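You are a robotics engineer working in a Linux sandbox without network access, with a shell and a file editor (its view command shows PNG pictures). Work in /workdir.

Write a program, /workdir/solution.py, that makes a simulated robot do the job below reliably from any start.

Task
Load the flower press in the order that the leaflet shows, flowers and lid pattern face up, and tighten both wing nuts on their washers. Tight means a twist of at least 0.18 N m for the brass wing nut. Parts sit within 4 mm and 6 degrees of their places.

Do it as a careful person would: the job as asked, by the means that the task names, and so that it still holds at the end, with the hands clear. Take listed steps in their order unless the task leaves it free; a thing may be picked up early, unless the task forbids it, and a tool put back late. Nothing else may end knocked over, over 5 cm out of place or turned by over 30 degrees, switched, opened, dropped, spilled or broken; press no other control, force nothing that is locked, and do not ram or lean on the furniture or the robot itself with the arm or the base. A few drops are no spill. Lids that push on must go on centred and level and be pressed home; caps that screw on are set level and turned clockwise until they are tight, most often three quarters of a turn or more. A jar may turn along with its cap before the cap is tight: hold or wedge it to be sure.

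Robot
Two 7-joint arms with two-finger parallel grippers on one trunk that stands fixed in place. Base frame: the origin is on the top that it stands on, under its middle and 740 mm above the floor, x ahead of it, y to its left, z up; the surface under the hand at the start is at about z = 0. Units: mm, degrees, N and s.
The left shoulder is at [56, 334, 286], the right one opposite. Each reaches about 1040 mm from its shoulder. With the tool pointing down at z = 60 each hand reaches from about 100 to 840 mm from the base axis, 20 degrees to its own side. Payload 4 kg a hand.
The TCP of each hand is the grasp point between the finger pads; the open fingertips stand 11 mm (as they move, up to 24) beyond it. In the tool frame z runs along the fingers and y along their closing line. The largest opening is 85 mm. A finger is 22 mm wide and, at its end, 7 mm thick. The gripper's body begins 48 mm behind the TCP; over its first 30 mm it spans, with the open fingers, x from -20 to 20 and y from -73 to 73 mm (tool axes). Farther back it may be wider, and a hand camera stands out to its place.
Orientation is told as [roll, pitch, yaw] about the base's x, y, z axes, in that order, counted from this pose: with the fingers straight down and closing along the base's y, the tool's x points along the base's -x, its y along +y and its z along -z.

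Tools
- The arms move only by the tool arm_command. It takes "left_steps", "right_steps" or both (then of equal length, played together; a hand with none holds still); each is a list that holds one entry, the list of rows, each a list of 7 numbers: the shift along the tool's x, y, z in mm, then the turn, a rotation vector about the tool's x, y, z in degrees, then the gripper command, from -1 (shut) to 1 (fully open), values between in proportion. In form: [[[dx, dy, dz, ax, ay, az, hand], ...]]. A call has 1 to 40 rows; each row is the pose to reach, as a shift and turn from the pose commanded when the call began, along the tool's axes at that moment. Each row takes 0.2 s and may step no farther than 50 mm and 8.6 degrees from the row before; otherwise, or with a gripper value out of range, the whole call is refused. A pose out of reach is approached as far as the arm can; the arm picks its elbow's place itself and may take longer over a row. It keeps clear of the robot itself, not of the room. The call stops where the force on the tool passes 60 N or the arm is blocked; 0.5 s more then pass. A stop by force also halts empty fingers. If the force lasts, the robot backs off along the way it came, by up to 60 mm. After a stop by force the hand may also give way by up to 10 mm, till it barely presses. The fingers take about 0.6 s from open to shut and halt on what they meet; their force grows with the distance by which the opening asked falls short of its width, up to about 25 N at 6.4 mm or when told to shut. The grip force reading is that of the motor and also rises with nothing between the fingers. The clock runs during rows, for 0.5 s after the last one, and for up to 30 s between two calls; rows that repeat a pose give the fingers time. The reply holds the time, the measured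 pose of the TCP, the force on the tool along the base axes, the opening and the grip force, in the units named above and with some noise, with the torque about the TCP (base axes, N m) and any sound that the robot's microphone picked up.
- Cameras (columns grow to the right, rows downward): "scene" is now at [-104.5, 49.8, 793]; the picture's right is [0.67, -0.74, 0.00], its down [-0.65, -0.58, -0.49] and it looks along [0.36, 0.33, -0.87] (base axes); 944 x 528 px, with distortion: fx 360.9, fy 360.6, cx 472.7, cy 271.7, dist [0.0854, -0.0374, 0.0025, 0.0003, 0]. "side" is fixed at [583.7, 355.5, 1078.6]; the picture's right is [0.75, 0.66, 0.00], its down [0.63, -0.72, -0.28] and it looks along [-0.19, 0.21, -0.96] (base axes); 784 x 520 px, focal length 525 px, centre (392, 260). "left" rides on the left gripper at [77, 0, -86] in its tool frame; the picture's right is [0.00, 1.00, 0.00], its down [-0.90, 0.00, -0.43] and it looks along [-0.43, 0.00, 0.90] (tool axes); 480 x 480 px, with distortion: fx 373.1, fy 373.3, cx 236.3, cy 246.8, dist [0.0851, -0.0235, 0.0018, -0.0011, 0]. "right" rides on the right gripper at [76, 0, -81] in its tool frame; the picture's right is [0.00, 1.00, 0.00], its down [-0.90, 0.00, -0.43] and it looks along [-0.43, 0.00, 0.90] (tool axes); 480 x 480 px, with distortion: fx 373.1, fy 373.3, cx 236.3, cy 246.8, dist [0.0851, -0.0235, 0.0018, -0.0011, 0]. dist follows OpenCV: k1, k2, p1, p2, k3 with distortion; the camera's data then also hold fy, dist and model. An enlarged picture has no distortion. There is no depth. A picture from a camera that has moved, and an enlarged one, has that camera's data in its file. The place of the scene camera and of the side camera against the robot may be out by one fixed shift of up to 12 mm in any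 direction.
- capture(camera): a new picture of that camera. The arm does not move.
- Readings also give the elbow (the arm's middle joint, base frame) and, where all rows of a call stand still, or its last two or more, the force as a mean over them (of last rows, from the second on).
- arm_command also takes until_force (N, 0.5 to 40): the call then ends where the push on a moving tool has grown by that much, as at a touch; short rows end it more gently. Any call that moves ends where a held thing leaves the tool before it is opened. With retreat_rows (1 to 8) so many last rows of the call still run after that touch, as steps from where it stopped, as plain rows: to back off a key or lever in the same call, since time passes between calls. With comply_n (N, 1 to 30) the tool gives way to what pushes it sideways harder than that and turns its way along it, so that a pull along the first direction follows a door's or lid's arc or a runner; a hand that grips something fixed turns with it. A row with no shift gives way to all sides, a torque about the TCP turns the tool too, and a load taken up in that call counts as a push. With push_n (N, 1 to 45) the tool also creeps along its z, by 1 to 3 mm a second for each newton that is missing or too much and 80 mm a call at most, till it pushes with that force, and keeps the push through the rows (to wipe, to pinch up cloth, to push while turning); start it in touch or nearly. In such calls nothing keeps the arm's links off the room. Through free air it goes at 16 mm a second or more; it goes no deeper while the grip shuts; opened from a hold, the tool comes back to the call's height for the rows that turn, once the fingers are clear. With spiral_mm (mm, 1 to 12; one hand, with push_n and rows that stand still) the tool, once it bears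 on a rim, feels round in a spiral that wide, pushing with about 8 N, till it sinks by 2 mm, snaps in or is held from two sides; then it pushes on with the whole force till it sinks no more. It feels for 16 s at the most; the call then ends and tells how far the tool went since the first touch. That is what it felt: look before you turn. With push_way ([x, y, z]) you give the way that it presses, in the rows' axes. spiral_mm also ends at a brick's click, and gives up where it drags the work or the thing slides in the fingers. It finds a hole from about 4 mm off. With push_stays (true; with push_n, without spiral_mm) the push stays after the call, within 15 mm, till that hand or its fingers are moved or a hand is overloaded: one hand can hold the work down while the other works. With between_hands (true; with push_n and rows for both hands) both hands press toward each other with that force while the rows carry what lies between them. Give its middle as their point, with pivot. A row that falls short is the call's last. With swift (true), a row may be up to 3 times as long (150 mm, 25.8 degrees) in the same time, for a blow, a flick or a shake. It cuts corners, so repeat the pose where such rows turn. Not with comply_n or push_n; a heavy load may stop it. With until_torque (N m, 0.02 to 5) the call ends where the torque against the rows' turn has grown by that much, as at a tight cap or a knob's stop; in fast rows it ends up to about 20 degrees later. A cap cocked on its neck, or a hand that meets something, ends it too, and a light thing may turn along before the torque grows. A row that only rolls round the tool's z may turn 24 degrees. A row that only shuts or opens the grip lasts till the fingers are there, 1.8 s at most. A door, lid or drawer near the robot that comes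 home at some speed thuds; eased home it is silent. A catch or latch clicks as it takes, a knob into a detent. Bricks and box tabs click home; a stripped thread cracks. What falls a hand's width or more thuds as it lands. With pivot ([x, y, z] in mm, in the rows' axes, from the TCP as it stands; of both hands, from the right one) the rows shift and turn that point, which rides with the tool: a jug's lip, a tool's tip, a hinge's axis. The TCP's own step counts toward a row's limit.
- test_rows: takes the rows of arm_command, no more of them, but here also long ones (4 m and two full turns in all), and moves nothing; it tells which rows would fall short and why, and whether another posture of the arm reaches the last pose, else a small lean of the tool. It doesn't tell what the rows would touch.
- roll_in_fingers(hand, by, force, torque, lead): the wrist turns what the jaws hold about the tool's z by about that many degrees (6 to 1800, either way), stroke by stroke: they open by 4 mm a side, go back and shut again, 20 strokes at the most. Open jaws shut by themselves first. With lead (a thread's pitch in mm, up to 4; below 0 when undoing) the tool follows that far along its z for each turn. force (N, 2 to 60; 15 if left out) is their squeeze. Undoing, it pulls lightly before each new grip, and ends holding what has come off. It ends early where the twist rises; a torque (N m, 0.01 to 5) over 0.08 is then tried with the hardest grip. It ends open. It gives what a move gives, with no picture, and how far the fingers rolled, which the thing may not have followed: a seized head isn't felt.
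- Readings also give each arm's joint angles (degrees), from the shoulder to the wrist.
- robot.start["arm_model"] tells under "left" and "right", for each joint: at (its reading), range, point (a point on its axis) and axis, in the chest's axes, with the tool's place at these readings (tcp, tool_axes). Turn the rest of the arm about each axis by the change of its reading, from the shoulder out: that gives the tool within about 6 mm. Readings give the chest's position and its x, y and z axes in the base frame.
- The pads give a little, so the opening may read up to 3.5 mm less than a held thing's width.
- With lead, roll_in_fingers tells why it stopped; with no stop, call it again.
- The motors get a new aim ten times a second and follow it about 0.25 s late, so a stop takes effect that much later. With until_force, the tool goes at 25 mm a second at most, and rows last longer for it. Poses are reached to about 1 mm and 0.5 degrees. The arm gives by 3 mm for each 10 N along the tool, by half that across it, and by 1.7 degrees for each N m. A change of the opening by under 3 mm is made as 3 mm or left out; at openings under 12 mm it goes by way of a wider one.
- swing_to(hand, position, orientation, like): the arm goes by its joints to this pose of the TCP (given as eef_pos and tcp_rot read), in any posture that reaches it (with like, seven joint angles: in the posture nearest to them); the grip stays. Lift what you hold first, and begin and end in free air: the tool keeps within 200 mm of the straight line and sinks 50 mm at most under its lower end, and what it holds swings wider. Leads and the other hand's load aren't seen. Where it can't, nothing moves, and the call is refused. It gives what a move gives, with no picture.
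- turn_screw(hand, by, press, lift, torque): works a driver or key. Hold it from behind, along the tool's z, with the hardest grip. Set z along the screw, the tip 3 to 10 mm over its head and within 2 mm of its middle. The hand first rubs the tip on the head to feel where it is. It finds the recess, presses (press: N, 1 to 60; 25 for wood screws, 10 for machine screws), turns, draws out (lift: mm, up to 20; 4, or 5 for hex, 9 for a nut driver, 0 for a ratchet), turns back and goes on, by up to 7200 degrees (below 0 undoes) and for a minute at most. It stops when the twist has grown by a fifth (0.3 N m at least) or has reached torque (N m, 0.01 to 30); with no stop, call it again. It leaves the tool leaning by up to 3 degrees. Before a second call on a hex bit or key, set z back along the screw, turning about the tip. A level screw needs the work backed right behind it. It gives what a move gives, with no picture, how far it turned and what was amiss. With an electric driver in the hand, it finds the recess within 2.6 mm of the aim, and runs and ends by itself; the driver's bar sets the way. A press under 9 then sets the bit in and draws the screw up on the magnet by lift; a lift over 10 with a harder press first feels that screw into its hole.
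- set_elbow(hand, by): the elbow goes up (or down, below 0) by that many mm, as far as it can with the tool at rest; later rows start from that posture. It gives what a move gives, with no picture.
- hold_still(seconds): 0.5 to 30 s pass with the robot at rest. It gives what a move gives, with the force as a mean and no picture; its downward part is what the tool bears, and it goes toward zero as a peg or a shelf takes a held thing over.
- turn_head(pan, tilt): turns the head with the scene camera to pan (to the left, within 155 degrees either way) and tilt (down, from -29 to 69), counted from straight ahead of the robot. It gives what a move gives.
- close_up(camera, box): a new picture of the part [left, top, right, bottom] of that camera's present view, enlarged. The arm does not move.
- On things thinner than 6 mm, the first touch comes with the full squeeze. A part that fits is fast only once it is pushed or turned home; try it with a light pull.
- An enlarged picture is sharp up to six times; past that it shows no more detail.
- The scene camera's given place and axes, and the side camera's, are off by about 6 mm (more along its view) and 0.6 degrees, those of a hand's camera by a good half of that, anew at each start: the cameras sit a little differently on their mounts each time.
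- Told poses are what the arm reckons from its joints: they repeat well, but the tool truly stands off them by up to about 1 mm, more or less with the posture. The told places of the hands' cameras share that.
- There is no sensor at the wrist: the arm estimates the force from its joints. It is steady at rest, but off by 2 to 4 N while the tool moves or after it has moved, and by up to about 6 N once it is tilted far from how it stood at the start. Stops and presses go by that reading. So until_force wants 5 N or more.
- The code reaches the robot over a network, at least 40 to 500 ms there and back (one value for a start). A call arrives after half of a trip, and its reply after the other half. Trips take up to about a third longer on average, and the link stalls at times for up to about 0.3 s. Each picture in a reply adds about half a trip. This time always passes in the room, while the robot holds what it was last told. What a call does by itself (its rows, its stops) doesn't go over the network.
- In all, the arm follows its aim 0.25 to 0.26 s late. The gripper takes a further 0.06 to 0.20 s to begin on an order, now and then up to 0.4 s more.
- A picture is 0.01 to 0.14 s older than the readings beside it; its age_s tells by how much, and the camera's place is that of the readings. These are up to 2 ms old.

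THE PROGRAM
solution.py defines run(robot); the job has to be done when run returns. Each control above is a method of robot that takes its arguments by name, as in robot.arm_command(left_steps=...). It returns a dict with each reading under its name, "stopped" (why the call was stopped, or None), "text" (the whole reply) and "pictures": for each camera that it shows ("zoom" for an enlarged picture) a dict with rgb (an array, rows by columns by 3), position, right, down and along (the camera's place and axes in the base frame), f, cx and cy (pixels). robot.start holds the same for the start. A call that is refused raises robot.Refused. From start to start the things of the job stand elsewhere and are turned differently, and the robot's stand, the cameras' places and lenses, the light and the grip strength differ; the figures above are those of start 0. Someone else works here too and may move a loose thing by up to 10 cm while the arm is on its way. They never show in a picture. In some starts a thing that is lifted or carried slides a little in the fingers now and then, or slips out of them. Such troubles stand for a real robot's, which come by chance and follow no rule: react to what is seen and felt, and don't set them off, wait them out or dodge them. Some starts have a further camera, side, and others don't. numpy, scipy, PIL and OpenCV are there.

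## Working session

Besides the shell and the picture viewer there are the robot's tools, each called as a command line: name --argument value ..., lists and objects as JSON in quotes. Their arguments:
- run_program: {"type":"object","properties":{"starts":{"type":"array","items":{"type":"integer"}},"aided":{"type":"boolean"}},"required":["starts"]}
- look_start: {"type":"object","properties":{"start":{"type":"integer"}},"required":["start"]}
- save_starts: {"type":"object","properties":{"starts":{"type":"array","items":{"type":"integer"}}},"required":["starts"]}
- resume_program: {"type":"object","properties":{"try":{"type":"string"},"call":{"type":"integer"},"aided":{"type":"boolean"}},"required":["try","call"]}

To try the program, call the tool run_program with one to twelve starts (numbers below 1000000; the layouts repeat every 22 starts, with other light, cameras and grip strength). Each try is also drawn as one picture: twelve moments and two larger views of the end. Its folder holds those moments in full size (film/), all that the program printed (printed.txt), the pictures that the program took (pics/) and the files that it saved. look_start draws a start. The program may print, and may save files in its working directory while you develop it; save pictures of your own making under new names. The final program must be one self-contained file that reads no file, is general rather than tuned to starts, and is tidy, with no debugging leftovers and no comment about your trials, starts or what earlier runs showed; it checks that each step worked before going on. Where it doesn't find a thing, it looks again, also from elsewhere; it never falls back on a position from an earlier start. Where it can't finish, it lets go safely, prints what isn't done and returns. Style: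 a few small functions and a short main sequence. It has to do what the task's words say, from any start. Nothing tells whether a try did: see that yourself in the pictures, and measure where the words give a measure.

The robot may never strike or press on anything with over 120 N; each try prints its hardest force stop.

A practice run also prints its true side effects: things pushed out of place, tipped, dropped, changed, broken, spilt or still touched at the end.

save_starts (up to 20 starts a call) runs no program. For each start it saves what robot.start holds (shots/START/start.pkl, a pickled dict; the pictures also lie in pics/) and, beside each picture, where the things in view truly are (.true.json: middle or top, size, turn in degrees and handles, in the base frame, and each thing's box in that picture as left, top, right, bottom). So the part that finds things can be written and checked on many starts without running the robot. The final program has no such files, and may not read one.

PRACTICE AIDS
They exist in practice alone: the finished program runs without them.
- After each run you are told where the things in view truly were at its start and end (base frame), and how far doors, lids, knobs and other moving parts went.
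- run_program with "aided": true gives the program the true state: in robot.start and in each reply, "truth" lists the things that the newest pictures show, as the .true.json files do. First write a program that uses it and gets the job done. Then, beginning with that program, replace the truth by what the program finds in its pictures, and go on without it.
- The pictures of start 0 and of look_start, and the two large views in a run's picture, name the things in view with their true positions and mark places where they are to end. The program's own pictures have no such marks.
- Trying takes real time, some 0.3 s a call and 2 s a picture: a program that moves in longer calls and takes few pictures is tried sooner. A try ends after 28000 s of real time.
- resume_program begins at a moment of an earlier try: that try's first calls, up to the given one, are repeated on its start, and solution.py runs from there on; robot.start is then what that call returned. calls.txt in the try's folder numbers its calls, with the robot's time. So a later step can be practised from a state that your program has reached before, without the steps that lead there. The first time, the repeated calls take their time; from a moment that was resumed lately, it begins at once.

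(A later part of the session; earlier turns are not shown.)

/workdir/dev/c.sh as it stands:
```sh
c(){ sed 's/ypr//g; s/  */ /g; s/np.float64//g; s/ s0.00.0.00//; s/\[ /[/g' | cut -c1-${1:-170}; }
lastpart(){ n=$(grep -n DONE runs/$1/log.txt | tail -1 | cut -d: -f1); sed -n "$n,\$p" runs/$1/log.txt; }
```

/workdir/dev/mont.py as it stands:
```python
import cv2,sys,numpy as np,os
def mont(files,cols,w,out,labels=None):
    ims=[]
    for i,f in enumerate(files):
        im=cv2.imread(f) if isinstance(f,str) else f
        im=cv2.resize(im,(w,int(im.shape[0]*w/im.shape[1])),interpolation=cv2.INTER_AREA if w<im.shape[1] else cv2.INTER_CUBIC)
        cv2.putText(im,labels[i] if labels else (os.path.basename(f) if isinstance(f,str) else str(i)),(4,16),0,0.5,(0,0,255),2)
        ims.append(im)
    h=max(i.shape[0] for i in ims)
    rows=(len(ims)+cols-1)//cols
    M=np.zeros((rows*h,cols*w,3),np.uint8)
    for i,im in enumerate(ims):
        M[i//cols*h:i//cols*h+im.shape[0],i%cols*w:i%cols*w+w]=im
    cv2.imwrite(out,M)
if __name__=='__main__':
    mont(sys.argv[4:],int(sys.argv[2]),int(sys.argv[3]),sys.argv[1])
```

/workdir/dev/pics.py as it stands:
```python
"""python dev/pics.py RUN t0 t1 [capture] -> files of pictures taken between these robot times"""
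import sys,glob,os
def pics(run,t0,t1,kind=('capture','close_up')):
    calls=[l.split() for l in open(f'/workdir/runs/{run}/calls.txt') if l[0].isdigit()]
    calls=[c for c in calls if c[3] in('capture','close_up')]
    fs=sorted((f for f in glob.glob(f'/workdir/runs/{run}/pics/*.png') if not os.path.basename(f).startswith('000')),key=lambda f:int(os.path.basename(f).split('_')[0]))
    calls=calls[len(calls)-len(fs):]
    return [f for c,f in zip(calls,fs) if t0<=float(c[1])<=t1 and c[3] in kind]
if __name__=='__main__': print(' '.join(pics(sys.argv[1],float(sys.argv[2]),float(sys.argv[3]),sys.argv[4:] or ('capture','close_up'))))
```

run_program --starts '[22,23,24,25,26,27,28,29,30,31,32,33]'

```text
start 22: the program ran to its end; ended at 1314 s after 829 calls; force stops 0; side effects: none; picture: runs/043_start22/film.png
truly, at the start (base frame, mm): flower press base middle [422.0, 599.0, 33.0], turned 111.0 degrees; corrugated card layer middle [643.0, 649.0, 14.0], turned -176.0 degrees; blue daisy blotter middle [178.0, 503.0, 14.0], turned 175.0 degrees; corrugated card layer middle [185.0, 586.0, 14.0], turned 175.0 degrees; cream fern blotter middle [648.0, 566.0, 14.0], turned -176.0 degrees; corrugated card layer middle [653.0, 483.0, 14.0], turned -176.0 degrees; pink viola blotter middle [192.0, 669.0, 14.0], turned 175.0 degrees; corrugated card layer middle [172.0, 421.0, 14.0], turned 175.0 degrees; wooden press lid middle [658.0, 401.0, 17.0], turned -176.0 degrees; steel washer middle [457.0, 403.0, 16.0], turned 170.0 degrees; steel washer middle [408.0, 411.0, 16.0], turned 170.0 degrees; brass wing nut middle [350.0, 379.0, 6.0], turned -67.0 degrees; brass wing nut middle [342.0, 650.0, 6.0], turned 93.0 degrees; flower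 press leaflet middle [451.0, 210.0, 133.0], turned 173.0 degrees; pressing block middle [290.0, -200.0, 18.0], turned 20.0 degrees; white tray middle [580.0, -35.0, 12.0], turned 0.0 degrees
truly, at the end (base frame, mm): flower press base middle [419.0, 600.0, 33.0], turned 110.0 degrees; corrugated card layer middle [420.0, 601.0, 25.0], turned 110.0 degrees; blue daisy blotter middle [420.0, 601.0, 22.0], turned -70.0 degrees; corrugated card layer middle [420.0, 601.0, 41.0], turned -69.0 degrees; cream fern blotter middle [420.0, 600.0, 29.0], turned -70.0 degrees; corrugated card layer middle [418.0, 601.0, 18.0], turned 110.0 degrees; pink viola blotter middle [419.0, 601.0, 37.0], turned -69.0 degrees; corrugated card layer middle [420.0, 601.0, 33.0], turned -69.0 degrees; wooden press lid middle [419.0, 601.0, 48.0], turned 110.0 degrees; steel washer middle [394.0, 668.0, 54.0], turned 169.0 degrees; steel washer middle [445.0, 533.0, 54.0], turned 167.0 degrees; brass wing nut middle [394.0, 669.0, 64.0], turned -164.0 degrees; brass wing nut middle [445.0, 532.0, 64.0], turned -145.0 degrees; flower press leaflet middle [451.0, 210.0, 133.0], turned 173.0 degrees; hardware block middle [432.0, 411.0, 8.0], turned 166.0 degrees; ribbed drying rack middle [182.0, 545.0, 6.0], turned 175.0 degrees
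truly, parts that move: pink mailer left inner wall turns from 90 (shut) to 0 (open) degrees: 0 at the start, 0 to 0 on the way, 0 at the end; pink mailer left wall top turns from 90 (shut) to 0 (open) degrees: 0 at the start, 0 to 0 on the way, 0 at the end
Trying again: the part has slipped out of the fingers.
Trying again: the part has slipped out of the fingers.
A wing nut is tight at 0.42 N m.
A wing nut is tight at 0.39 N m.
The press is loaded and both wing nuts are tight.

start 23: the program ran to its end; ended at 1112 s after 866 calls; force stops 0; side effects: none; picture: runs/043_start23/film.png
truly, at the start (base frame, mm): flower press base middle [450.0, 607.0, 33.0], turned -128.0 degrees; corrugated card layer middle [638.0, 655.0, 14.0], turned -177.0 degrees; blue daisy blotter middle [216.0, 499.0, 14.0], turned 178.0 degrees; corrugated card layer middle [219.0, 582.0, 14.0], turned 178.0 degrees; cream fern blotter middle [641.0, 572.0, 14.0], turned -177.0 degrees; corrugated card layer middle [645.0, 489.0, 14.0], turned -177.0 degrees; pink viola blotter middle [221.0, 665.0, 14.0], turned 178.0 degrees; corrugated card layer middle [213.0, 416.0, 14.0], turned 178.0 degrees; wooden press lid middle [649.0, 406.0, 17.0], turned -177.0 degrees; steel washer middle [456.0, 409.0, 16.0], turned -174.0 degrees; steel washer middle [406.0, 404.0, 16.0], turned -174.0 degrees; brass wing nut middle [341.0, 537.0, 6.0], turned -7.0 degrees; brass wing nut middle [408.0, 474.0, 6.0], turned 55.0 degrees; flower press leaflet middle [447.0, 243.0, 133.0], turned -177.0 degrees; white tray middle [580.0, -35.0, 12.0], turned 0.0 degrees; pressing block middle [290.0, -200.0, 18.0], turned 20.0 degrees
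truly, at the end (base frame, mm): flower press base middle [392.0, 602.0, 33.0], turned -157.0 degrees; corrugated card layer middle [391.0, 602.0, 25.0], turned -158.0 degrees; blue daisy blotter middle [392.0, 602.0, 22.0], turned -158.0 degrees; corrugated card layer middle [392.0, 602.0, 33.0], turned 22.0 degrees; cream fern blotter middle [392.0, 602.0, 29.0], turned -158.0 degrees; corrugated card layer middle [393.0, 602.0, 18.0], turned -157.0 degrees; pink viola blotter middle [392.0, 602.0, 37.0], turned 23.0 degrees; corrugated card layer middle [391.0, 602.0, 41.0], turned -157.0 degrees; wooden press lid middle [392.0, 603.0, 48.0], turned -157.0 degrees; steel washer middle [460.0, 631.0, 54.0], turned 168.0 degrees; steel washer middle [325.0, 573.0, 54.0], turned 157.0 degrees; brass wing nut middle [325.0, 574.0, 64.0], turned -167.0 degrees; brass wing nut middle [460.0, 631.0, 64.0], turned -161.0 degrees; ribbed drying rack middle [217.0, 541.0, 6.0], turned 178.0 degrees; hardware block middle [431.0, 406.0, 8.0], turned -174.0 degrees; flower press leaflet middle [447.0, 243.0, 133.0], turned -177.0 degrees
truly, parts that move: pink mailer left inner wall turns from 90 (shut) to 0 (open) degrees: 0 at the start, 0 to 0 on the way, 0 at the end; pink mailer left wall top turns from 90 (shut) to 0 (open) degrees: 0 at the start, 0 to 0 on the way, 0 at the end
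A wing nut is tight at 0.40 N m.
Trying again: the fingers closed on nothing.
Trying again: the press is not where it was.
A wing nut is tight at 0.44 N m.
The press is loaded and both wing nuts are tight.

start 24: the program ran to its end; ended at 1563 s after 840 calls; force stops 0; side effects: none; picture: runs/043_start24/film.png
truly, at the start (base frame, mm): flower press base middle [419.0, 581.0, 33.0], turned -179.0 degrees; corrugated card layer middle [651.0, 648.0, 14.0], turned -177.0 degrees; blue daisy blotter middle [169.0, 498.0, 14.0], turned 179.0 degrees; corrugated card layer middle [170.0, 581.0, 14.0], turned 179.0 degrees; cream fern blotter middle [655.0, 565.0, 14.0], turned -177.0 degrees; corrugated card layer middle [660.0, 482.0, 14.0], turned -177.0 degrees; pink viola blotter middle [172.0, 664.0, 14.0], turned 179.0 degrees; corrugated card layer middle [168.0, 415.0, 14.0], turned 179.0 degrees; wooden press lid middle [664.0, 399.0, 17.0], turned -177.0 degrees; steel washer middle [452.0, 388.0, 16.0], turned 179.0 degrees; steel washer middle [402.0, 388.0, 16.0], turned 179.0 degrees; brass wing nut middle [443.0, 655.0, 6.0], turned 61.0 degrees; brass wing nut middle [377.0, 474.0, 6.0], turned -173.0 degrees; flower press leaflet middle [523.0, 221.0, 133.0], turned -176.0 degrees; white tray middle [580.0, -35.0, 12.0], turned 0.0 degrees; pink mailer left front ear middle [-117.0, 654.0, 2.0], turned to -0.0 degrees (shut 90.0, open 0.0)
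truly, at the end (base frame, mm): flower press base middle [418.0, 581.0, 33.0], turned 180.0 degrees; corrugated card layer middle [418.0, 581.0, 25.0], turned 179.0 degrees; blue daisy blotter middle [419.0, 581.0, 22.0], turned 180.0 degrees; corrugated card layer middle [419.0, 581.0, 33.0], turned 179.0 degrees; cream fern blotter middle [417.0, 581.0, 29.0], turned 180.0 degrees; corrugated card layer middle [418.0, 582.0, 18.0], turned 0.0 degrees; pink viola blotter middle [418.0, 582.0, 37.0], turned 179.0 degrees; corrugated card layer middle [419.0, 581.0, 41.0], turned 180.0 degrees; wooden press lid middle [417.0, 581.0, 48.0], turned 180.0 degrees; steel washer middle [345.0, 581.0, 54.0], turned -179.0 degrees; steel washer middle [491.0, 581.0, 54.0], turned -164.0 degrees; brass wing nut middle [345.0, 582.0, 64.0], turned -121.0 degrees; brass wing nut middle [491.0, 581.0, 64.0], turned -141.0 degrees; hardware block middle [427.0, 388.0, 8.0], turned 179.0 degrees; flower press leaflet middle [523.0, 221.0, 133.0], turned -176.0 degrees; ribbed drying rack middle [657.0, 524.0, 6.0], turned -177.0 degrees
truly, parts that move: pink mailer left front ear turns from 90 (shut) to 0 (open) degrees: -0 at the start, -0 to -0 on the way, -0 at the end; pink mailer left inner wall turns from 90 (shut) to 0 (open) degrees: 0 at the start, 0 to 0 on the way, 0 at the end; pink mailer left wall top turns from 90 (shut) to 0 (open) degrees: 0 at the start, 0 to 0 on the way, 0 at the end
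A wing nut is tight at 0.41 N m.
A wing nut is tight at 0.39 N m.
The press is loaded and both wing nuts are tight.

start 25: the program ran to its end; ended at 1334 s after 925 calls; force stops 0; side effects: none; picture: runs/043_start25/film.png
truly, at the start (base frame, mm): flower press base middle [433.0, 474.0, 33.0], turned -175.0 degrees; corrugated card layer middle [641.0, 668.0, 14.0], turned -175.0 degrees; blue daisy blotter middle [174.0, 494.0, 14.0], turned -179.0 degrees; corrugated card layer middle [172.0, 577.0, 14.0], turned -179.0 degrees; cream fern blotter middle [648.0, 586.0, 14.0], turned -175.0 degrees; corrugated card layer middle [655.0, 503.0, 14.0], turned -175.0 degrees; pink viola blotter middle [170.0, 660.0, 14.0], turned -179.0 degrees; corrugated card layer middle [175.0, 411.0, 14.0], turned -179.0 degrees; wooden press lid middle [662.0, 420.0, 17.0], turned -175.0 degrees; steel washer middle [445.0, 402.0, 16.0], turned 180.0 degrees; steel washer middle [395.0, 402.0, 16.0], turned 180.0 degrees; brass wing nut middle [339.0, 627.0, 6.0], turned 121.0 degrees; brass wing nut middle [406.0, 373.0, 8.0], turned -178.0 degrees; flower press leaflet middle [484.0, 225.0, 133.0], turned 175.0 degrees; pink mailer left front ear middle [-117.0, 654.0, 2.0], turned to -0.0 degrees (shut 90.0, open 0.0); pink mailer left inner wall middle [-33.0, 570.0, 2.0], turned to 0.0 degrees (shut 90.0, open 0.0)
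truly, at the end (base frame, mm): flower press base middle [432.0, 479.0, 33.0], turned -179.0 degrees; corrugated card layer middle [431.0, 479.0, 25.0], turned -179.0 degrees; blue daisy blotter middle [432.0, 480.0, 22.0], turned -179.0 degrees; corrugated card layer middle [432.0, 479.0, 33.0], turned -179.0 degrees; cream fern blotter middle [432.0, 479.0, 29.0], turned 1.0 degrees; corrugated card layer middle [431.0, 480.0, 18.0], turned -179.0 degrees; pink viola blotter middle [431.0, 479.0, 37.0], turned 1.0 degrees; corrugated card layer middle [432.0, 478.0, 41.0], turned -179.0 degrees; wooden press lid middle [432.0, 479.0, 48.0], turned -179.0 degrees; steel washer middle [504.0, 480.0, 54.0], turned -177.0 degrees; steel washer middle [359.0, 478.0, 54.0], turned 171.0 degrees; brass wing nut middle [505.0, 480.0, 64.0], turned -151.0 degrees; brass wing nut middle [359.0, 478.0, 64.0], turned -143.0 degrees; hardware block middle [417.0, 402.0, 8.0], turned 180.0 degrees; flower press leaflet middle [484.0, 225.0, 133.0], turned 175.0 degrees; ribbed drying rack middle [652.0, 545.0, 6.0], turned -175.0 degrees
truly, parts that move: pink mailer left front ear turns from 90 (shut) to 0 (open) degrees: -0 at the start, -0 to -0 on the way, -0 at the end; pink mailer left inner wall turns from 90 (shut) to 0 (open) degrees: 0 at the start, 0 to 0 on the way, 0 at the end; pink mailer left wall top turns from 90 (shut) to 0 (open) degrees: 0 at the start, 0 to 0 on the way, 0 at the end
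Trying again: the card layer is not where it was.
Trying again: the part has slipped out of the fingers.
Trying again: the layer caught on a bolt.
Trying again: the lid layer is not where it was.
A wing nut is tight at 0.38 N m.
Trying again: the nut is not where it was.
A wing nut is tight at 0.45 N m.
The press is loaded and both wing nuts are tight.

start 26: the program ran to its end; ended at 1215 s after 864 calls; force stops 0; side effects: none; picture: runs/043_start26/film.png
truly, at the start (base frame, mm): flower press base middle [413.0, 488.0, 33.0], turned 177.0 degrees; corrugated card layer middle [611.0, 671.0, 14.0], turned -175.0 degrees; blue daisy blotter middle [195.0, 494.0, 14.0], turned -180.0 degrees; corrugated card layer middle [194.0, 577.0, 14.0], turned -180.0 degrees; cream fern blotter middle [619.0, 588.0, 14.0], turned -175.0 degrees; corrugated card layer middle [626.0, 505.0, 14.0], turned -175.0 degrees; pink viola blotter middle [194.0, 660.0, 14.0], turned -180.0 degrees; corrugated card layer middle [195.0, 411.0, 14.0], turned -180.0 degrees; wooden press lid middle [634.0, 423.0, 17.0], turned -175.0 degrees; steel washer middle [443.0, 415.0, 16.0], turned 179.0 degrees; steel washer middle [393.0, 416.0, 16.0], turned 179.0 degrees; brass wing nut middle [383.0, 628.0, 6.0], turned -39.0 degrees; brass wing nut middle [449.0, 575.0, 6.0], turned 103.0 degrees; flower press leaflet middle [367.0, 256.0, 133.0], turned -180.0 degrees; white tray middle [580.0, -35.0, 12.0], turned 0.0 degrees; ribbed drying rack middle [622.0, 547.0, 6.0], turned -175.0 degrees
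truly, at the end (base frame, mm): flower press base middle [410.0, 488.0, 33.0], turned 177.0 degrees; corrugated card layer middle [410.0, 488.0, 41.0], turned 177.0 degrees; blue daisy blotter middle [410.0, 488.0, 22.0], turned 177.0 degrees; corrugated card layer middle [410.0, 488.0, 25.0], turned 177.0 degrees; cream fern blotter middle [410.0, 489.0, 29.0], turned 177.0 degrees; corrugated card layer middle [410.0, 489.0, 18.0], turned 177.0 degrees; pink viola blotter middle [409.0, 488.0, 37.0], turned 177.0 degrees; corrugated card layer middle [411.0, 489.0, 33.0], turned 177.0 degrees; wooden press lid middle [411.0, 489.0, 48.0], turned 177.0 degrees; steel washer middle [483.0, 486.0, 54.0], turned 179.0 degrees; steel washer middle [337.0, 492.0, 54.0], turned 178.0 degrees; brass wing nut middle [337.0, 492.0, 64.0], turned -141.0 degrees; brass wing nut middle [483.0, 485.0, 64.0], turned -144.0 degrees; hardware block middle [418.0, 416.0, 8.0], turned 179.0 degrees; flower press leaflet middle [367.0, 256.0, 133.0], turned -180.0 degrees; white tray middle [580.0, -35.0, 12.0], turned 0.0 degrees
truly, parts that move: pink mailer left inner wall turns from 90 (shut) to 0 (open) degrees: 0 at the start, 0 to 0 on the way, 0 at the end
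Trying again: the daisy layer does not lie on a rack.
Trying again: the fern layer does not lie on a rack.
Trying again: the part has slipped out of the fingers.
Trying again: the viola layer does not lie on a rack.
A wing nut is tight at 0.37 N m.
A wing nut is tight at 0.38 N m.
The press is loaded and both wing nuts are tight.

start 27: the program ran to its end; ended at 1205 s after 812 calls; force stops 0; side effects: none; picture: runs/043_start27/film.png
truly, at the start (base frame, mm): flower press base middle [420.0, 508.0, 33.0], turned -180.0 degrees; corrugated card layer middle [617.0, 671.0, 14.0], turned -176.0 degrees; blue daisy blotter middle [201.0, 498.0, 14.0], turned -178.0 degrees; corrugated card layer middle [198.0, 581.0, 14.0], turned -178.0 degrees; cream fern blotter middle [624.0, 589.0, 14.0], turned -176.0 degrees; corrugated card layer middle [630.0, 506.0, 14.0], turned -176.0 degrees; pink viola blotter middle [195.0, 664.0, 14.0], turned -178.0 degrees; corrugated card layer middle [204.0, 415.0, 14.0], turned -178.0 degrees; wooden press lid middle [636.0, 423.0, 17.0], turned -176.0 degrees; steel washer middle [431.0, 384.0, 16.0], turned 179.0 degrees; steel washer middle [381.0, 385.0, 16.0], turned 179.0 degrees; brass wing nut middle [473.0, 619.0, 6.0], turned 143.0 degrees; brass wing nut middle [355.0, 448.0, 6.0], turned 60.0 degrees; flower press leaflet middle [466.0, 204.0, 133.0], turned -170.0 degrees; hardware block middle [406.0, 385.0, 8.0], turned 179.0 degrees; ribbed drying rack middle [200.0, 539.0, 6.0], turned -178.0 degrees
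truly, at the end (base frame, mm): flower press base middle [418.0, 515.0, 33.0], turned 176.0 degrees; corrugated card layer middle [417.0, 515.0, 18.0], turned 176.0 degrees; blue daisy blotter middle [418.0, 515.0, 22.0], turned 175.0 degrees; corrugated card layer middle [418.0, 515.0, 25.0], turned 176.0 degrees; cream fern blotter middle [418.0, 515.0, 29.0], turned 176.0 degrees; corrugated card layer middle [418.0, 515.0, 33.0], turned 176.0 degrees; pink viola blotter middle [418.0, 515.0, 37.0], turned -4.0 degrees; corrugated card layer middle [418.0, 515.0, 41.0], turned 176.0 degrees; wooden press lid middle [418.0, 515.0, 48.0], turned 176.0 degrees; steel washer middle [490.0, 510.0, 54.0], turned 176.0 degrees; steel washer middle [345.0, 520.0, 54.0], turned 174.0 degrees; brass wing nut middle [490.0, 510.0, 64.0], turned 174.0 degrees; brass wing nut middle [345.0, 520.0, 64.0], turned -144.0 degrees; hardware block middle [406.0, 385.0, 8.0], turned 179.0 degrees; ribbed drying rack middle [627.0, 547.0, 6.0], turned -176.0 degrees; flower press leaflet middle [466.0, 204.0, 133.0], turned -170.0 degrees
truly, parts that move: pink mailer left inner wall turns from 90 (shut) to 0 (open) degrees: 0 at the start, 0 to 0 on the way, 0 at the end; pink mailer left wall top turns from 90 (shut) to 0 (open) degrees: 0 at the start, 0 to 0 on the way, 0 at the end
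Trying again: the card layer does not lie on a rack.
A wing nut is tight at 0.46 N m.
A wing nut is tight at 0.41 N m.
The press is loaded and both wing nuts are tight.

start 28: the program ran to its end; ended at 1356 s after 852 calls; force stops 0; side effects: none; picture: runs/043_start28/film.png
truly, at the start (base frame, mm): flower press base middle [407.0, 575.0, 33.0], turned 26.0 degrees; corrugated card layer middle [656.0, 653.0, 14.0], turned 178.0 degrees; blue daisy blotter middle [197.0, 476.0, 14.0], turned -176.0 degrees; corrugated card layer middle [191.0, 559.0, 14.0], turned -176.0 degrees; cream fern blotter middle [653.0, 570.0, 14.0], turned 178.0 degrees; corrugated card layer middle [650.0, 487.0, 14.0], turned 178.0 degrees; pink viola blotter middle [185.0, 642.0, 14.0], turned -176.0 degrees; corrugated card layer middle [203.0, 393.0, 14.0], turned -176.0 degrees; wooden press lid middle [647.0, 404.0, 17.0], turned 178.0 degrees; steel washer middle [442.0, 373.0, 16.0], turned -178.0 degrees; steel washer middle [392.0, 371.0, 16.0], turned -178.0 degrees; brass wing nut middle [346.0, 681.0, 6.0], turned 143.0 degrees; brass wing nut middle [408.0, 471.0, 6.0], turned -153.0 degrees; flower press leaflet middle [356.0, 213.0, 133.0], turned -177.0 degrees; white tray middle [580.0, -35.0, 12.0], turned 0.0 degrees; ribbed drying rack middle [194.0, 517.0, 6.0], turned -176.0 degrees
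truly, at the end (base frame, mm): flower press base middle [407.0, 578.0, 33.0], turned 21.0 degrees; corrugated card layer middle [407.0, 579.0, 25.0], turned 21.0 degrees; blue daisy blotter middle [407.0, 578.0, 22.0], turned -159.0 degrees; corrugated card layer middle [407.0, 578.0, 33.0], turned -159.0 degrees; cream fern blotter middle [407.0, 578.0, 29.0], turned -159.0 degrees; corrugated card layer middle [407.0, 578.0, 18.0], turned -159.0 degrees; pink viola blotter middle [407.0, 577.0, 37.0], turned 21.0 degrees; corrugated card layer middle [407.0, 578.0, 41.0], turned -158.0 degrees; wooden press lid middle [407.0, 578.0, 48.0], turned -159.0 degrees; steel washer middle [475.0, 605.0, 54.0], turned 177.0 degrees; steel washer middle [339.0, 551.0, 54.0], turned 176.0 degrees; brass wing nut middle [474.0, 605.0, 64.0], turned -146.0 degrees; brass wing nut middle [339.0, 551.0, 64.0], turned -127.0 degrees; flower press leaflet middle [356.0, 213.0, 133.0], turned -177.0 degrees; hardware block middle [417.0, 372.0, 8.0], turned -178.0 degrees; ribbed drying rack middle [194.0, 517.0, 6.0], turned -176.0 degrees
truly, parts that move: pink mailer left inner wall turns from 90 (shut) to 0 (open) degrees: 0 at the start, 0 to 0 on the way, 0 at the end; pink mailer left wall top turns from 90 (shut) to 0 (open) degrees: 0 at the start, 0 to 0 on the way, 0 at the end
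Trying again: the part has slipped out of the fingers.
Trying again: the card layer does not lie on a rack.
A wing nut is tight at 0.38 N m.
A wing nut is tight at 0.41 N m.
The press is loaded and both wing nuts are tight.

start 29: the program ran to its end; ended at 1269 s after 540 calls; force stops 0; side effects: none; picture: runs/043_start29/film.png
truly, at the start (base frame, mm): flower press base middle [421.0, 593.0, 33.0], turned 125.0 degrees; corrugated card layer middle [643.0, 671.0, 14.0], turned 180.0 degrees; blue daisy blotter middle [164.0, 508.0, 14.0], turned 173.0 degrees; corrugated card layer middle [173.0, 591.0, 14.0], turned 173.0 degrees; cream fern blotter middle [642.0, 588.0, 14.0], turned 180.0 degrees; corrugated card layer middle [641.0, 505.0, 14.0], turned 180.0 degrees; pink viola blotter middle [183.0, 673.0, 14.0], turned 173.0 degrees; corrugated card layer middle [154.0, 426.0, 14.0], turned 173.0 degrees; wooden press lid middle [641.0, 422.0, 17.0], turned 180.0 degrees; steel washer middle [445.0, 402.0, 16.0], turned -180.0 degrees; steel washer middle [395.0, 402.0, 16.0], turned -180.0 degrees; brass wing nut middle [402.0, 453.0, 6.0], turned 165.0 degrees; brass wing nut middle [427.0, 713.0, 6.0], turned -13.0 degrees; flower press leaflet middle [404.0, 219.0, 133.0], turned 168.0 degrees; white tray middle [580.0, -35.0, 12.0], turned 0.0 degrees; pressing block middle [290.0, -200.0, 18.0], turned 20.0 degrees
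truly, at the end (base frame, mm): flower press base middle [421.0, 593.0, 33.0], turned 125.0 degrees; corrugated card layer middle [420.0, 592.0, 25.0], turned -55.0 degrees; blue daisy blotter middle [421.0, 593.0, 21.0], turned -55.0 degrees; corrugated card layer middle [421.0, 593.0, 33.0], turned -55.0 degrees; cream fern blotter middle [423.0, 592.0, 29.0], turned -55.0 degrees; corrugated card layer middle [421.0, 593.0, 18.0], turned 125.0 degrees; pink viola blotter middle [423.0, 593.0, 37.0], turned -55.0 degrees; corrugated card layer middle [150.0, 433.0, 14.0], turned 172.0 degrees; wooden press lid middle [641.0, 422.0, 17.0], turned 180.0 degrees; steel washer middle [445.0, 402.0, 16.0], turned -180.0 degrees; steel washer middle [395.0, 402.0, 16.0], turned -180.0 degrees; brass wing nut middle [402.0, 453.0, 6.0], turned 165.0 degrees; brass wing nut middle [427.0, 713.0, 6.0], turned -13.0 degrees; hardware block middle [420.0, 402.0, 8.0], turned -180.0 degrees; flower press leaflet middle [404.0, 219.0, 133.0], turned 168.0 degrees; ribbed drying rack middle [168.0, 549.0, 6.0], turned 173.0 degrees
truly, parts that move: pink mailer left inner wall turns from 90 (shut) to 0 (open) degrees: 0 at the start, 0 to 0 on the way, 0 at the end; pink mailer left wall top turns from 90 (shut) to 0 (open) degrees: 0 at the start, 0 to 0 on the way, 0 at the end
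Trying again: the part has slipped out of the fingers.
Trying again: the card layer is not where it was.
Trying again: the part has slipped out of the fingers.
Trying again: the part has slipped out of the fingers.
Trying again: the press is not where it was.
Trying again: the press is not where it was.
Trying again: the press is not where it was.
Trying again: the press is not where it was.
Trying again: the press is not where it was.
Trying again: the press is not where it was.
Trying again: the press is not where it was.
Trying again: the press is not where it was.
Trying again: the press is not where it was.
Not done: load layer 7 (card); load layer 8 (lid); fit the first washer; fit the second washer; set on the first wing nut; tighten the first wing nut; set on the second wing nut; tighten the second wing nut

start 30: the program ran to its end; ended at 1108 s after 811 calls; force stops 0; side effects: none; picture: runs/043_start30/film.png
truly, at the start (base frame, mm): flower press base middle [406.0, 486.0, 33.0], turned 174.0 degrees; corrugated card layer middle [625.0, 668.0, 14.0], turned -178.0 degrees; blue daisy blotter middle [208.0, 504.0, 14.0], turned 173.0 degrees; corrugated card layer middle [218.0, 587.0, 14.0], turned 173.0 degrees; cream fern blotter middle [629.0, 585.0, 14.0], turned -178.0 degrees; corrugated card layer middle [632.0, 503.0, 14.0], turned -178.0 degrees; pink viola blotter middle [228.0, 669.0, 14.0], turned 173.0 degrees; corrugated card layer middle [198.0, 422.0, 14.0], turned 173.0 degrees; wooden press lid middle [636.0, 420.0, 17.0], turned -178.0 degrees; steel washer middle [449.0, 402.0, 16.0], turned 176.0 degrees; steel washer middle [399.0, 406.0, 16.0], turned 176.0 degrees; brass wing nut middle [395.0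, 611.0, 6.0], turned 37.0 degrees; brass wing nut middle [452.0, 606.0, 6.0], turned 98.0 degrees; flower press leaflet middle [509.0, 238.0, 133.0], turned 176.0 degrees; hardware block middle [424.0, 404.0, 8.0], turned 176.0 degrees; white tray middle [580.0, -35.0, 12.0], turned 0.0 degrees
truly, at the end (base frame, mm): flower press base middle [406.0, 487.0, 33.0], turned 173.0 degrees; corrugated card layer middle [405.0, 486.0, 18.0], turned 173.0 degrees; blue daisy blotter middle [407.0, 487.0, 22.0], turned 173.0 degrees; corrugated card layer middle [406.0, 486.0, 25.0], turned 173.0 degrees; cream fern blotter middle [406.0, 487.0, 29.0], turned 173.0 degrees; corrugated card layer middle [406.0, 487.0, 33.0], turned 172.0 degrees; pink viola blotter middle [406.0, 487.0, 37.0], turned 173.0 degrees; corrugated card layer middle [406.0, 487.0, 41.0], turned 173.0 degrees; wooden press lid middle [406.0, 488.0, 48.0], turned 173.0 degrees; steel washer middle [478.0, 479.0, 54.0], turned 174.0 degrees; steel washer middle [333.0, 496.0, 54.0], turned 174.0 degrees; brass wing nut middle [333.0, 496.0, 64.0], turned -160.0 degrees; brass wing nut middle [478.0, 478.0, 64.0], turned -140.0 degrees; hardware block middle [424.0, 404.0, 8.0], turned 176.0 degrees; flower press leaflet middle [509.0, 238.0, 133.0], turned 176.0 degrees; ribbed drying rack middle [213.0, 546.0, 6.0], turned 173.0 degrees
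truly, parts that move: pink mailer left inner wall turns from 90 (shut) to 0 (open) degrees: 0 at the start, 0 to 0 on the way, 0 at the end
A wing nut is tight at 0.39 N m.
A wing nut is tight at 0.38 N m.
The press is loaded and both wing nuts are tight.

start 31: the program ran to its end; ended at 1745 s after 1026 calls; force stops 0; side effects: none; picture: runs/043_start31/film.png
truly, at the start (base frame, mm): flower press base middle [585.0, -569.0, 33.0], turned 52.0 degrees; corrugated card layer middle [709.0, -804.0, 14.0], turned 92.0 degrees; blue daisy blotter middle [536.0, -344.0, 14.0], turned 89.0 degrees; corrugated card layer middle [619.0, -345.0, 14.0], turned 89.0 degrees; cream fern blotter middle [626.0, -807.0, 14.0], turned 92.0 degrees; corrugated card layer middle [543.0, -810.0, 14.0], turned 92.0 degrees; pink viola blotter middle [702.0, -346.0, 14.0], turned 89.0 degrees; corrugated card layer middle [453.0, -342.0, 14.0], turned 89.0 degrees; wooden press lid middle [460.0, -813.0, 17.0], turned 92.0 degrees; steel washer middle [452.0, -597.0, 16.0], turned 95.0 degrees; steel washer middle [447.0, -547.0, 16.0], turned 95.0 degrees; brass wing nut middle [456.0, -644.0, 17.0], turned 95.0 degrees; brass wing nut middle [762.0, -382.0, 6.0], turned 18.0 degrees; pink mailer left back ear middle [536.0, -33.0, 2.0], turned to 0.0 degrees (shut 90.0, open 0.0); ribbed drying rack middle [578.0, -344.0, 6.0], turned 89.0 degrees; pink mailer left outer wall middle [620.0, -46.0, 2.0], turned to -0.0 degrees (shut 90.0, open 0.0)
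truly, at the end (base frame, mm): flower press base middle [571.0, -610.0, 33.0], turned 44.0 degrees; corrugated card layer middle [571.0, -611.0, 41.0], turned -136.0 degrees; blue daisy blotter middle [571.0, -611.0, 22.0], turned 44.0 degrees; corrugated card layer middle [571.0, -611.0, 18.0], turned -136.0 degrees; cream fern blotter middle [571.0, -610.0, 29.0], turned 44.0 degrees; corrugated card layer middle [571.0, -610.0, 33.0], turned 44.0 degrees; pink viola blotter middle [571.0, -611.0, 37.0], turned 44.0 degrees; corrugated card layer middle [571.0, -611.0, 25.0], turned -137.0 degrees; wooden press lid middle [571.0, -611.0, 48.0], turned -136.0 degrees; steel washer middle [518.0, -660.0, 54.0], turned 92.0 degrees; steel washer middle [623.0, -560.0, 54.0], turned 95.0 degrees; brass wing nut middle [624.0, -560.0, 64.0], turned -80.0 degrees; brass wing nut middle [518.0, -661.0, 64.0], turned -65.0 degrees; hardware block middle [450.0, -572.0, 8.0], turned 95.0 degrees; pink mailer left back ear middle [536.0, -33.0, 2.0], turned to 0.0 degrees (shut 90.0, open 0.0); pink mailer left outer wall middle [620.0, -46.0, 2.0], turned to -0.0 degrees (shut 90.0, open 0.0)
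truly, parts that move: pink mailer left back ear turns from 90 (shut) to 0 (open) degrees: 0 at the start, 0 to 0 on the way, 0 at the end; pink mailer left outer wall turns from 90 (shut) to 0 (open) degrees: -0 at the start, -0 to -0 on the way, -0 at the end; pink mailer left lid wing turns from 90 (shut) to 0 (open) degrees: 0 at the start, 0 to 0 on the way, 0 at the end; pink mailer left inner wall turns from 90 (shut) to 0 (open) degrees: 0 at the start, 0 to 0 on the way, 0 at the end; pink mailer left wall top turns from 90 (shut) to 0 (open) degrees: 0 at the start, 0 to 0 on the way, 0 at the end
Trying again: the part has slipped out of the fingers.
Trying again: the part has slipped out of the fingers.
Trying again: the part has slipped out of the fingers.
Trying again: the part has slipped out of the fingers.
A wing nut is tight at 0.40 N m.
Trying again: not all that is needed can be seen.
A wing nut is tight at 0.38 N m.
The press is loaded and both wing nuts are tight.

start 32: the program ran to its end; ended at 1448 s after 853 calls; force stops 0; side effects: none; picture: runs/043_start32/film.png
truly, at the start (base frame, mm): flower press base middle [416.0, 494.0, 33.0], turned 169.0 degrees; corrugated card layer middle [631.0, 671.0, 14.0], turned -176.0 degrees; blue daisy blotter middle [187.0, 509.0, 14.0], turned -174.0 degrees; corrugated card layer middle [178.0, 591.0, 14.0], turned -174.0 degrees; cream fern blotter middle [637.0, 588.0, 14.0], turned -176.0 degrees; corrugated card layer middle [643.0, 505.0, 14.0], turned -176.0 degrees; pink viola blotter middle [170.0, 674.0, 14.0], turned -174.0 degrees; corrugated card layer middle [196.0, 426.0, 14.0], turned -174.0 degrees; wooden press lid middle [649.0, 422.0, 17.0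], turned -176.0 degrees; steel washer middle [430.0, 398.0, 16.0], turned -176.0 degrees; steel washer middle [380.0, 395.0, 16.0], turned -176.0 degrees; brass wing nut middle [423.0, 641.0, 6.0], turned 143.0 degrees; brass wing nut middle [399.0, 569.0, 6.0], turned 12.0 degrees; flower press leaflet middle [424.0, 227.0, 133.0], turned -175.0 degrees; ribbed drying rack middle [183.0, 550.0, 6.0], turned -174.0 degrees; white tray middle [580.0, -35.0, 12.0], turned 0.0 degrees
truly, at the end (base frame, mm): flower press base middle [414.0, 497.0, 33.0], turned 167.0 degrees; corrugated card layer middle [415.0, 497.0, 25.0], turned -13.0 degrees; blue daisy blotter middle [414.0, 496.0, 22.0], turned 166.0 degrees; corrugated card layer middle [415.0, 497.0, 33.0], turned 167.0 degrees; cream fern blotter middle [415.0, 496.0, 29.0], turned -13.0 degrees; corrugated card layer middle [415.0, 497.0, 18.0], turned -13.0 degrees; pink viola blotter middle [415.0, 497.0, 37.0], turned 167.0 degrees; corrugated card layer middle [414.0, 497.0, 41.0], turned 167.0 degrees; wooden press lid middle [415.0, 497.0, 48.0], turned -13.0 degrees; steel washer middle [485.0, 480.0, 54.0], turned 163.0 degrees; steel washer middle [344.0, 514.0, 54.0], turned -180.0 degrees; brass wing nut middle [343.0, 513.0, 64.0], turned 39.0 degrees; brass wing nut middle [485.0, 480.0, 64.0], turned -160.0 degrees; hardware block middle [405.0, 396.0, 8.0], turned -176.0 degrees; flower press leaflet middle [424.0, 227.0, 133.0], turned -175.0 degrees; ribbed drying rack middle [183.0, 550.0, 6.0], turned -174.0 degrees
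truly, parts that move: pink mailer left inner wall turns from 90 (shut) to 0 (open) degrees: 0 at the start, 0 to 0 on the way, 0 at the end; pink mailer left wall top turns from 90 (shut) to 0 (open) degrees: 0 at the start, 0 to 0 on the way, 0 at the end
Trying again: the part has slipped out of the fingers.
A wing nut is tight at 0.38 N m.
Trying again: the part has slipped out of the fingers.
A wing nut is tight at 0.40 N m.
The press is loaded and both wing nuts are tight.

start 33: the program ran to its end; ended at 1230 s after 828 calls; force stops 0; side effects: none; picture: runs/043_start33/film.png
truly, at the start (base frame, mm): flower press base middle [499.0, 537.0, 33.0], turned 86.0 degrees; corrugated card layer middle [641.0, 659.0, 14.0], turned -176.0 degrees; blue daisy blotter middle [202.0, 497.0, 14.0], turned -177.0 degrees; corrugated card layer middle [198.0, 580.0, 14.0], turned -177.0 degrees; cream fern blotter middle [647.0, 576.0, 14.0], turned -176.0 degrees; corrugated card layer middle [653.0, 493.0, 14.0], turned -176.0 degrees; pink viola blotter middle [194.0, 663.0, 14.0], turned -177.0 degrees; corrugated card layer middle [206.0, 414.0, 14.0], turned -177.0 degrees; wooden press lid middle [659.0, 410.0, 17.0], turned -176.0 degrees; steel washer middle [448.0, 397.0, 16.0], turned -179.0 degrees; steel washer middle [398.0, 397.0, 16.0], turned -179.0 degrees; brass wing nut middle [407.0, 464.0, 6.0], turned -128.0 degrees; brass wing nut middle [358.0, 660.0, 6.0], turned -89.0 degrees; flower press leaflet middle [430.0, 250.0, 133.0], turned 179.0 degrees; hardware block middle [423.0, 397.0, 8.0], turned -179.0 degrees; ribbed drying rack middle [200.0, 538.0, 6.0], turned -177.0 degrees
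truly, at the end (base frame, mm): flower press base middle [489.0, 541.0, 33.0], turned 75.0 degrees; corrugated card layer middle [488.0, 541.0, 25.0], turned -105.0 degrees; blue daisy blotter middle [489.0, 541.0, 22.0], turned -105.0 degrees; corrugated card layer middle [489.0, 541.0, 33.0], turned -105.0 degrees; cream fern blotter middle [488.0, 541.0, 29.0], turned -105.0 degrees; corrugated card layer middle [489.0, 541.0, 18.0], turned -105.0 degrees; pink viola blotter middle [489.0, 540.0, 37.0], turned 75.0 degrees; corrugated card layer middle [489.0, 541.0, 41.0], turned -105.0 degrees; wooden press lid middle [489.0, 542.0, 48.0], turned -105.0 degrees; steel washer middle [471.0, 471.0, 54.0], turned 169.0 degrees; steel washer middle [507.0, 611.0, 54.0], turned 168.0 degrees; brass wing nut middle [471.0, 470.0, 64.0], turned -140.0 degrees; brass wing nut middle [508.0, 611.0, 64.0], turned -151.0 degrees; hardware block middle [423.0, 397.0, 8.0], turned -179.0 degrees; ribbed drying rack middle [650.0, 534.0, 6.0], turned -176.0 degrees; flower press leaflet middle [430.0, 250.0, 133.0], turned 179.0 degrees
truly, parts that move: pink mailer left inner wall turns from 90 (shut) to 0 (open) degrees: 0 at the start, 0 to 0 on the way, 0 at the end; pink mailer left wall top turns from 90 (shut) to 0 (open) degrees: 0 at the start, 0 to 0 on the way, 0 at the end
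A wing nut is tight at 0.38 N m.
A wing nut is tight at 0.32 N m.
The press is loaded and both wing nuts are tight.
```

```bash
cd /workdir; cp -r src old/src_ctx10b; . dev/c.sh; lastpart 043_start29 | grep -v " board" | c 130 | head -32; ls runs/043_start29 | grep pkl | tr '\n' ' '
```

```text
DONE load layer 6 (viola) 544.6
layer card [155.17 426.6 16.22] [173.24 0.24 -0.12] s0.98/1.00 card (-36, 0, 0)
559s at grip [167.5 425.8 29.6] [173.3 -36.2 -0.1] err [0.05 -0.29 -0.32] gap 68.0 F [-1.2 -0.1 -3.3] T [0.23 0.19 -0.13] q [-19 4
561s gripped [167.7 425.9 29.7] [173.3 -36.2 -0.2] err [0.25 -0.19 -0.22] gap 54.0 F [-0.9 -0.1 -3.1] T [0.25 0.2 -0.14] q [-19 43
held [0.79 -0.91 -0.63] [-0.06 0.2 -0.12] 1.0 0.99 54.0 0 0
bolts [422.82 594.34 1.75] [124.15 0. 0. ] [0.0, (0.21)] 147.51
top [423.45 593.49 38.04] [124.96 0. 0. ] s1.00/0.40
bolts [423.64 594.7 2.13] [124.75 0. 0. ] [0.0, (0.21)] 147.76
TROUBLE the press is not where it was 566.4 None
bolts [422.18 593.07 0.07] [124.98 0. 0. ] [(0.87), (0.86)] 146.14
fallen [18.13 314.12 15.31] [-131.67 -0.02 1.35] 0.93 1 4
cramp -5.2 0 False
layer card [154.48 427.77 16.33] [-6.81 -0.3 0.09] s0.97/1.00 card (-36, 180, 0)
645s at grip [166.5 426.7 30. ] [173.2 -36. -0.1] err [0.11 0.15 0.28] gap 68.8 F [-0.2 0.9 -2.2] T [0.13 0.05 0.04] q [-21 43 -8 
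647s gripped [166.7 426.7 30.1] [173.2 -35.9 -0.1] err [0.31 0.15 0.38] gap 54.0 F [-0.2 1. -2.3] T [0.13 0.07 0.04] q [-21 43 -8 
held [-0.8 0.45 -0.63] [-0.01 -0.26 0.08] 1.0 0.99 54.0 0 0
bolts [422.27 593.64 1.08] [124.89 0. 0. ] [0.0, (0.2)] 146.83
top [432.88 598.5 37.92] [124.71 0. 0. ] s0.05/0.44
TROUBLE the press is not where it was 652.0 None
bolts [422.17 593.12 0. ] [124.97 0. 0. ] [(0.91), (0.84)] 145.94
fallen [18.63 313.93 15.47] [-131.68 0.01 1.37] 0.94 1 4
cramp -5.2 0 False
layer card [154.26 428.48 16.48] [-6.82 -0.29 0.01] s0.97/1.00 card (-36, 180, 0)
729s at grip [166.3 427.6 29.7] [173.1 -36.2 0.3] err [-0.35 0.25 -0.13] gap 68.8 F [0.3 0.1 -1.7] T [0.28 0.13 -0.05] q [-25 44 -
730s gripped [166.3 427.5 29.8] [173.1 -36.2 0.3] err [-0.35 0.15 -0.03] gap 54.0 F [0.4 0.2 -1.3] T [0.27 0.12 -0.05] q [-25 44 -
held [-1.01 0.39 -0.77] [0.08 -0.23 -0.05] 1.0 0.99 54.0 0 0
bolts [424.32 596.25 3.31] [122.92 0. 0. ] [0.0, (0.08)] 148.76
top [431.63 598.56 36.81] [125.88 0. 0. ] s0.11/0.44
TROUBLE the press is not where it was 735.6 None
bolts [422.31 593.02 0.12] [125. 0. 0.] [(0.86), (0.85)] 146.11
fallen [19.66 313.26 14.99] [47.96 0.31 -4.99] 0.74 1 4
cramp -2.3 0 False
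v001_tipbad.pkl v002_tipbad.pkl v003_tipbad.pkl v004_fallen.pkl v005_fallen.pkl v006_fallen.pkl v007_fallen.pkl v008_layerbad.pkl v009_fallen.pkl v010_fallen.pkl v011_fallen.pkl v012_fallen.pkl v013_fallen.pkl v014_fallen.pkl v015_tipbad.pkl v016_tipbad.pkl v017_tipbad.pkl v018_tipbad.pkl v019_fallen.pkl v020_fallen.pkl v021_fallen.pkl v022_fallen.pkl v023_tipbad.pkl v024_tipbad.pkl v025_fallen.pkl v026_fallen.pkl v027_fallen.pkl v028_fallen.pkl v029_tipbad.pkl v030_tipbad.pkl v031_fallen.pkl v032_fallen.pkl v033_fallen.pkl v034_fallen.pkl v035_tipbad.pkl v036_tipbad.pkl v037_tipbad.pkl v038_tipbad.pkl v039_fallen.pkl v040_fallen.pkl v041_fallen.pkl v042_fallen.pkl v043_tipbad.pkl v044_tipbad.pkl v045_tipbad.pkl v046_tipbad.pkl v047_fallen.pkl v048_fallen.pkl v049_fallen.pkl v050_fallen.pkl v051_tipbad.pkl v052_tipbad.pkl v053_fallen.pkl v054_fallen.pkl v055_fallen.pkl v056_fallen.pkl v057_tipbad.pkl v058_tipbad.pkl v059_tipbad.pkl v060_tipbad.pkl v061_fallen.pkl v062_fallen.pkl v063_fallen.pkl v064_fallen.pkl v065_tipbad.pkl v066_tipbad.pkl v067_tipbad.pkl v068_tipbad.pkl v069_fallen.pkl v070_fallen.pkl v071_fallen.pkl v072_fallen.pkl v073_tipbad.pkl v074_tipbad.pkl 
```

```bash
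cd /workdir; . dev/c.sh; for s in 26 27 28; do echo == $s; grep -B3 -A3 "does not lie on a rack" runs/043_start$s/log.txt | c 110 | head -16; done
```

```text
== 26
bolts [412.13 488.09 0.34] [176.86 0. 0. ] [(0.86), (0.9)] 146.0
ON? card card False
DONE load layer 1 (card) 75.2
TROUBLE the daisy layer does not lie on a rack 77.5 None
fallen [217.25 5.55 13.5 ] [3.47 -0.44 -2.95] 0.74 1 4
cramp -3.8 0 False
layer daisy [194.99 494.5 16.25] [-179.84 0.37 -0.24] s0.96/1.00 daisy (-18, 0, 0)
--
bolts [412.1 488.48 0.01] [176.77 0. 0. ] [(0.95), (0.83)] 145.79
ON? card card False
DONE load layer 3 (card) 213.2
TROUBLE the fern layer does not lie on a rack 215.5 None
fallen [-200.84 -110.91 13.43] [-171.53 0.13 10.47] 0.63 1 2
cramp 0.4 0 False
layer fern [618.45 588.66 17.02] [5.09 -0.31 2.01] s0.92/1.00 fern (0, 180, 0)
--
== 27
bolts [414.58 509.73 2.75] [-0.36 0. 0. ] [(0.94), (0.94)] 145.92
mount [-4.57 -1.52 3.22 0.1 -0. 0.02 418.9 507.96 -0.36] misfit 0.6600493188094366 1.8576765875833416 6
DONE find the press 40.4
TROUBLE the card layer does not lie on a rack 43.5 None
fallen [196. 164.52 16.26] [-175.65 -0.21 -1.1 ] 0.88 1 4
cramp -9.1 0 False
layer card [616.28 671.37 16.36] [-176.01 0.18 0.01] s0.96/1.00 card (0, 0, 0)
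== 28
bolts [406.45 575.06 0.32] [25.62 0. 0. ] [(0.81), (0.89)] 145.78
ON? fern fern False
DONE load layer 4 (fern) 253.8
TROUBLE the card layer does not lie on a rack 257.6 None
fallen [-201.2 77.88 14.79] [-21.4 0.26 -0.41] 0.96 2 4
cramp -7.4 0 False
layer card [190.94 558.69 16.86] [4.29 -0.45 -0.33] s0.98/1.00 card (-12, 180, 0)
```

```bash
cd /workdir; python dev/pics.py 043_start29 561 567 | head; python dev/pics.py 043_start29 646 653 | head; . dev/c.sh; grep " board" runs/043_start26/log.txt | c 110 | head -12
```

```text
/workdir/runs/043_start29/pics/321_left.png /workdir/runs/043_start29/pics/323_left.png
/workdir/runs/043_start29/pics/355_left.png /workdir/runs/043_start29/pics/357_left.png /workdir/runs/043_start29/pics/358_zoom.png
 board fern [616.06 583.65 26.58] [5.29 0.8 0.44] s1.00/1.00 0.32 True
 board lid [632.55 419.59 29.99] [5.16 -0.06 -0.42] s1.00/1.00 0.3 True
 board card [610.56 666.19 22.46] [5.37 0.18 0.61] s0.92/1.00 0.39 True
 board card [625.63 501.47 23.32] [5.17 0.32 -0.87] s0.95/1.00 0.32 True
 board card [808.82 555. 44.22] [0.07 0.1 -0.2 ] s0.69/1.00 0.44 False
 board card [826.94 490.86 40.47] [-1.11 2.89 -1.5 ] s0.78/1.00 0.27 False
 board card [826.94 490.86 40.46] [-1.11 2.89 -1.51] s0.78/1.00 0.28 False
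 board card [661.18 424.94 38.45] [3.73 3.82 3.18] s0.81/1.00 0.32 False
 board card [825.26 688.09 29.93] [-0.38 0.79 -0.64] s0.68/1.00 0.36 False
 board viola [195.07 655.02 21.49] [0.39 -0.22 4.8 ] s0.99/1.00 0.36 True
 board viola [195.07 655.02 21.49] [0.39 -0.22 4.8 ] s0.99/1.00 0.36 True
 board daisy [196.29 489.76 20.38] [0.11 1.11 -2.45] s1.00/1.00 0.29 True
```

```bash
cd /workdir; P=runs/043_start29/pics; python dev/mont.py view/a.png 4 400 $P/321_left.png $P/323_left.png $P/357_left.png $P/358_zoom.png; sed -n '/^32[0-4] /p' runs/043_start29/calls.txt | cut -c1-150
```

```text
320 663.9 s arm_command
321 666.6 s arm_command
322 667.0 s capture
323 667.5 s close_up
324 668.1 s close_up
```

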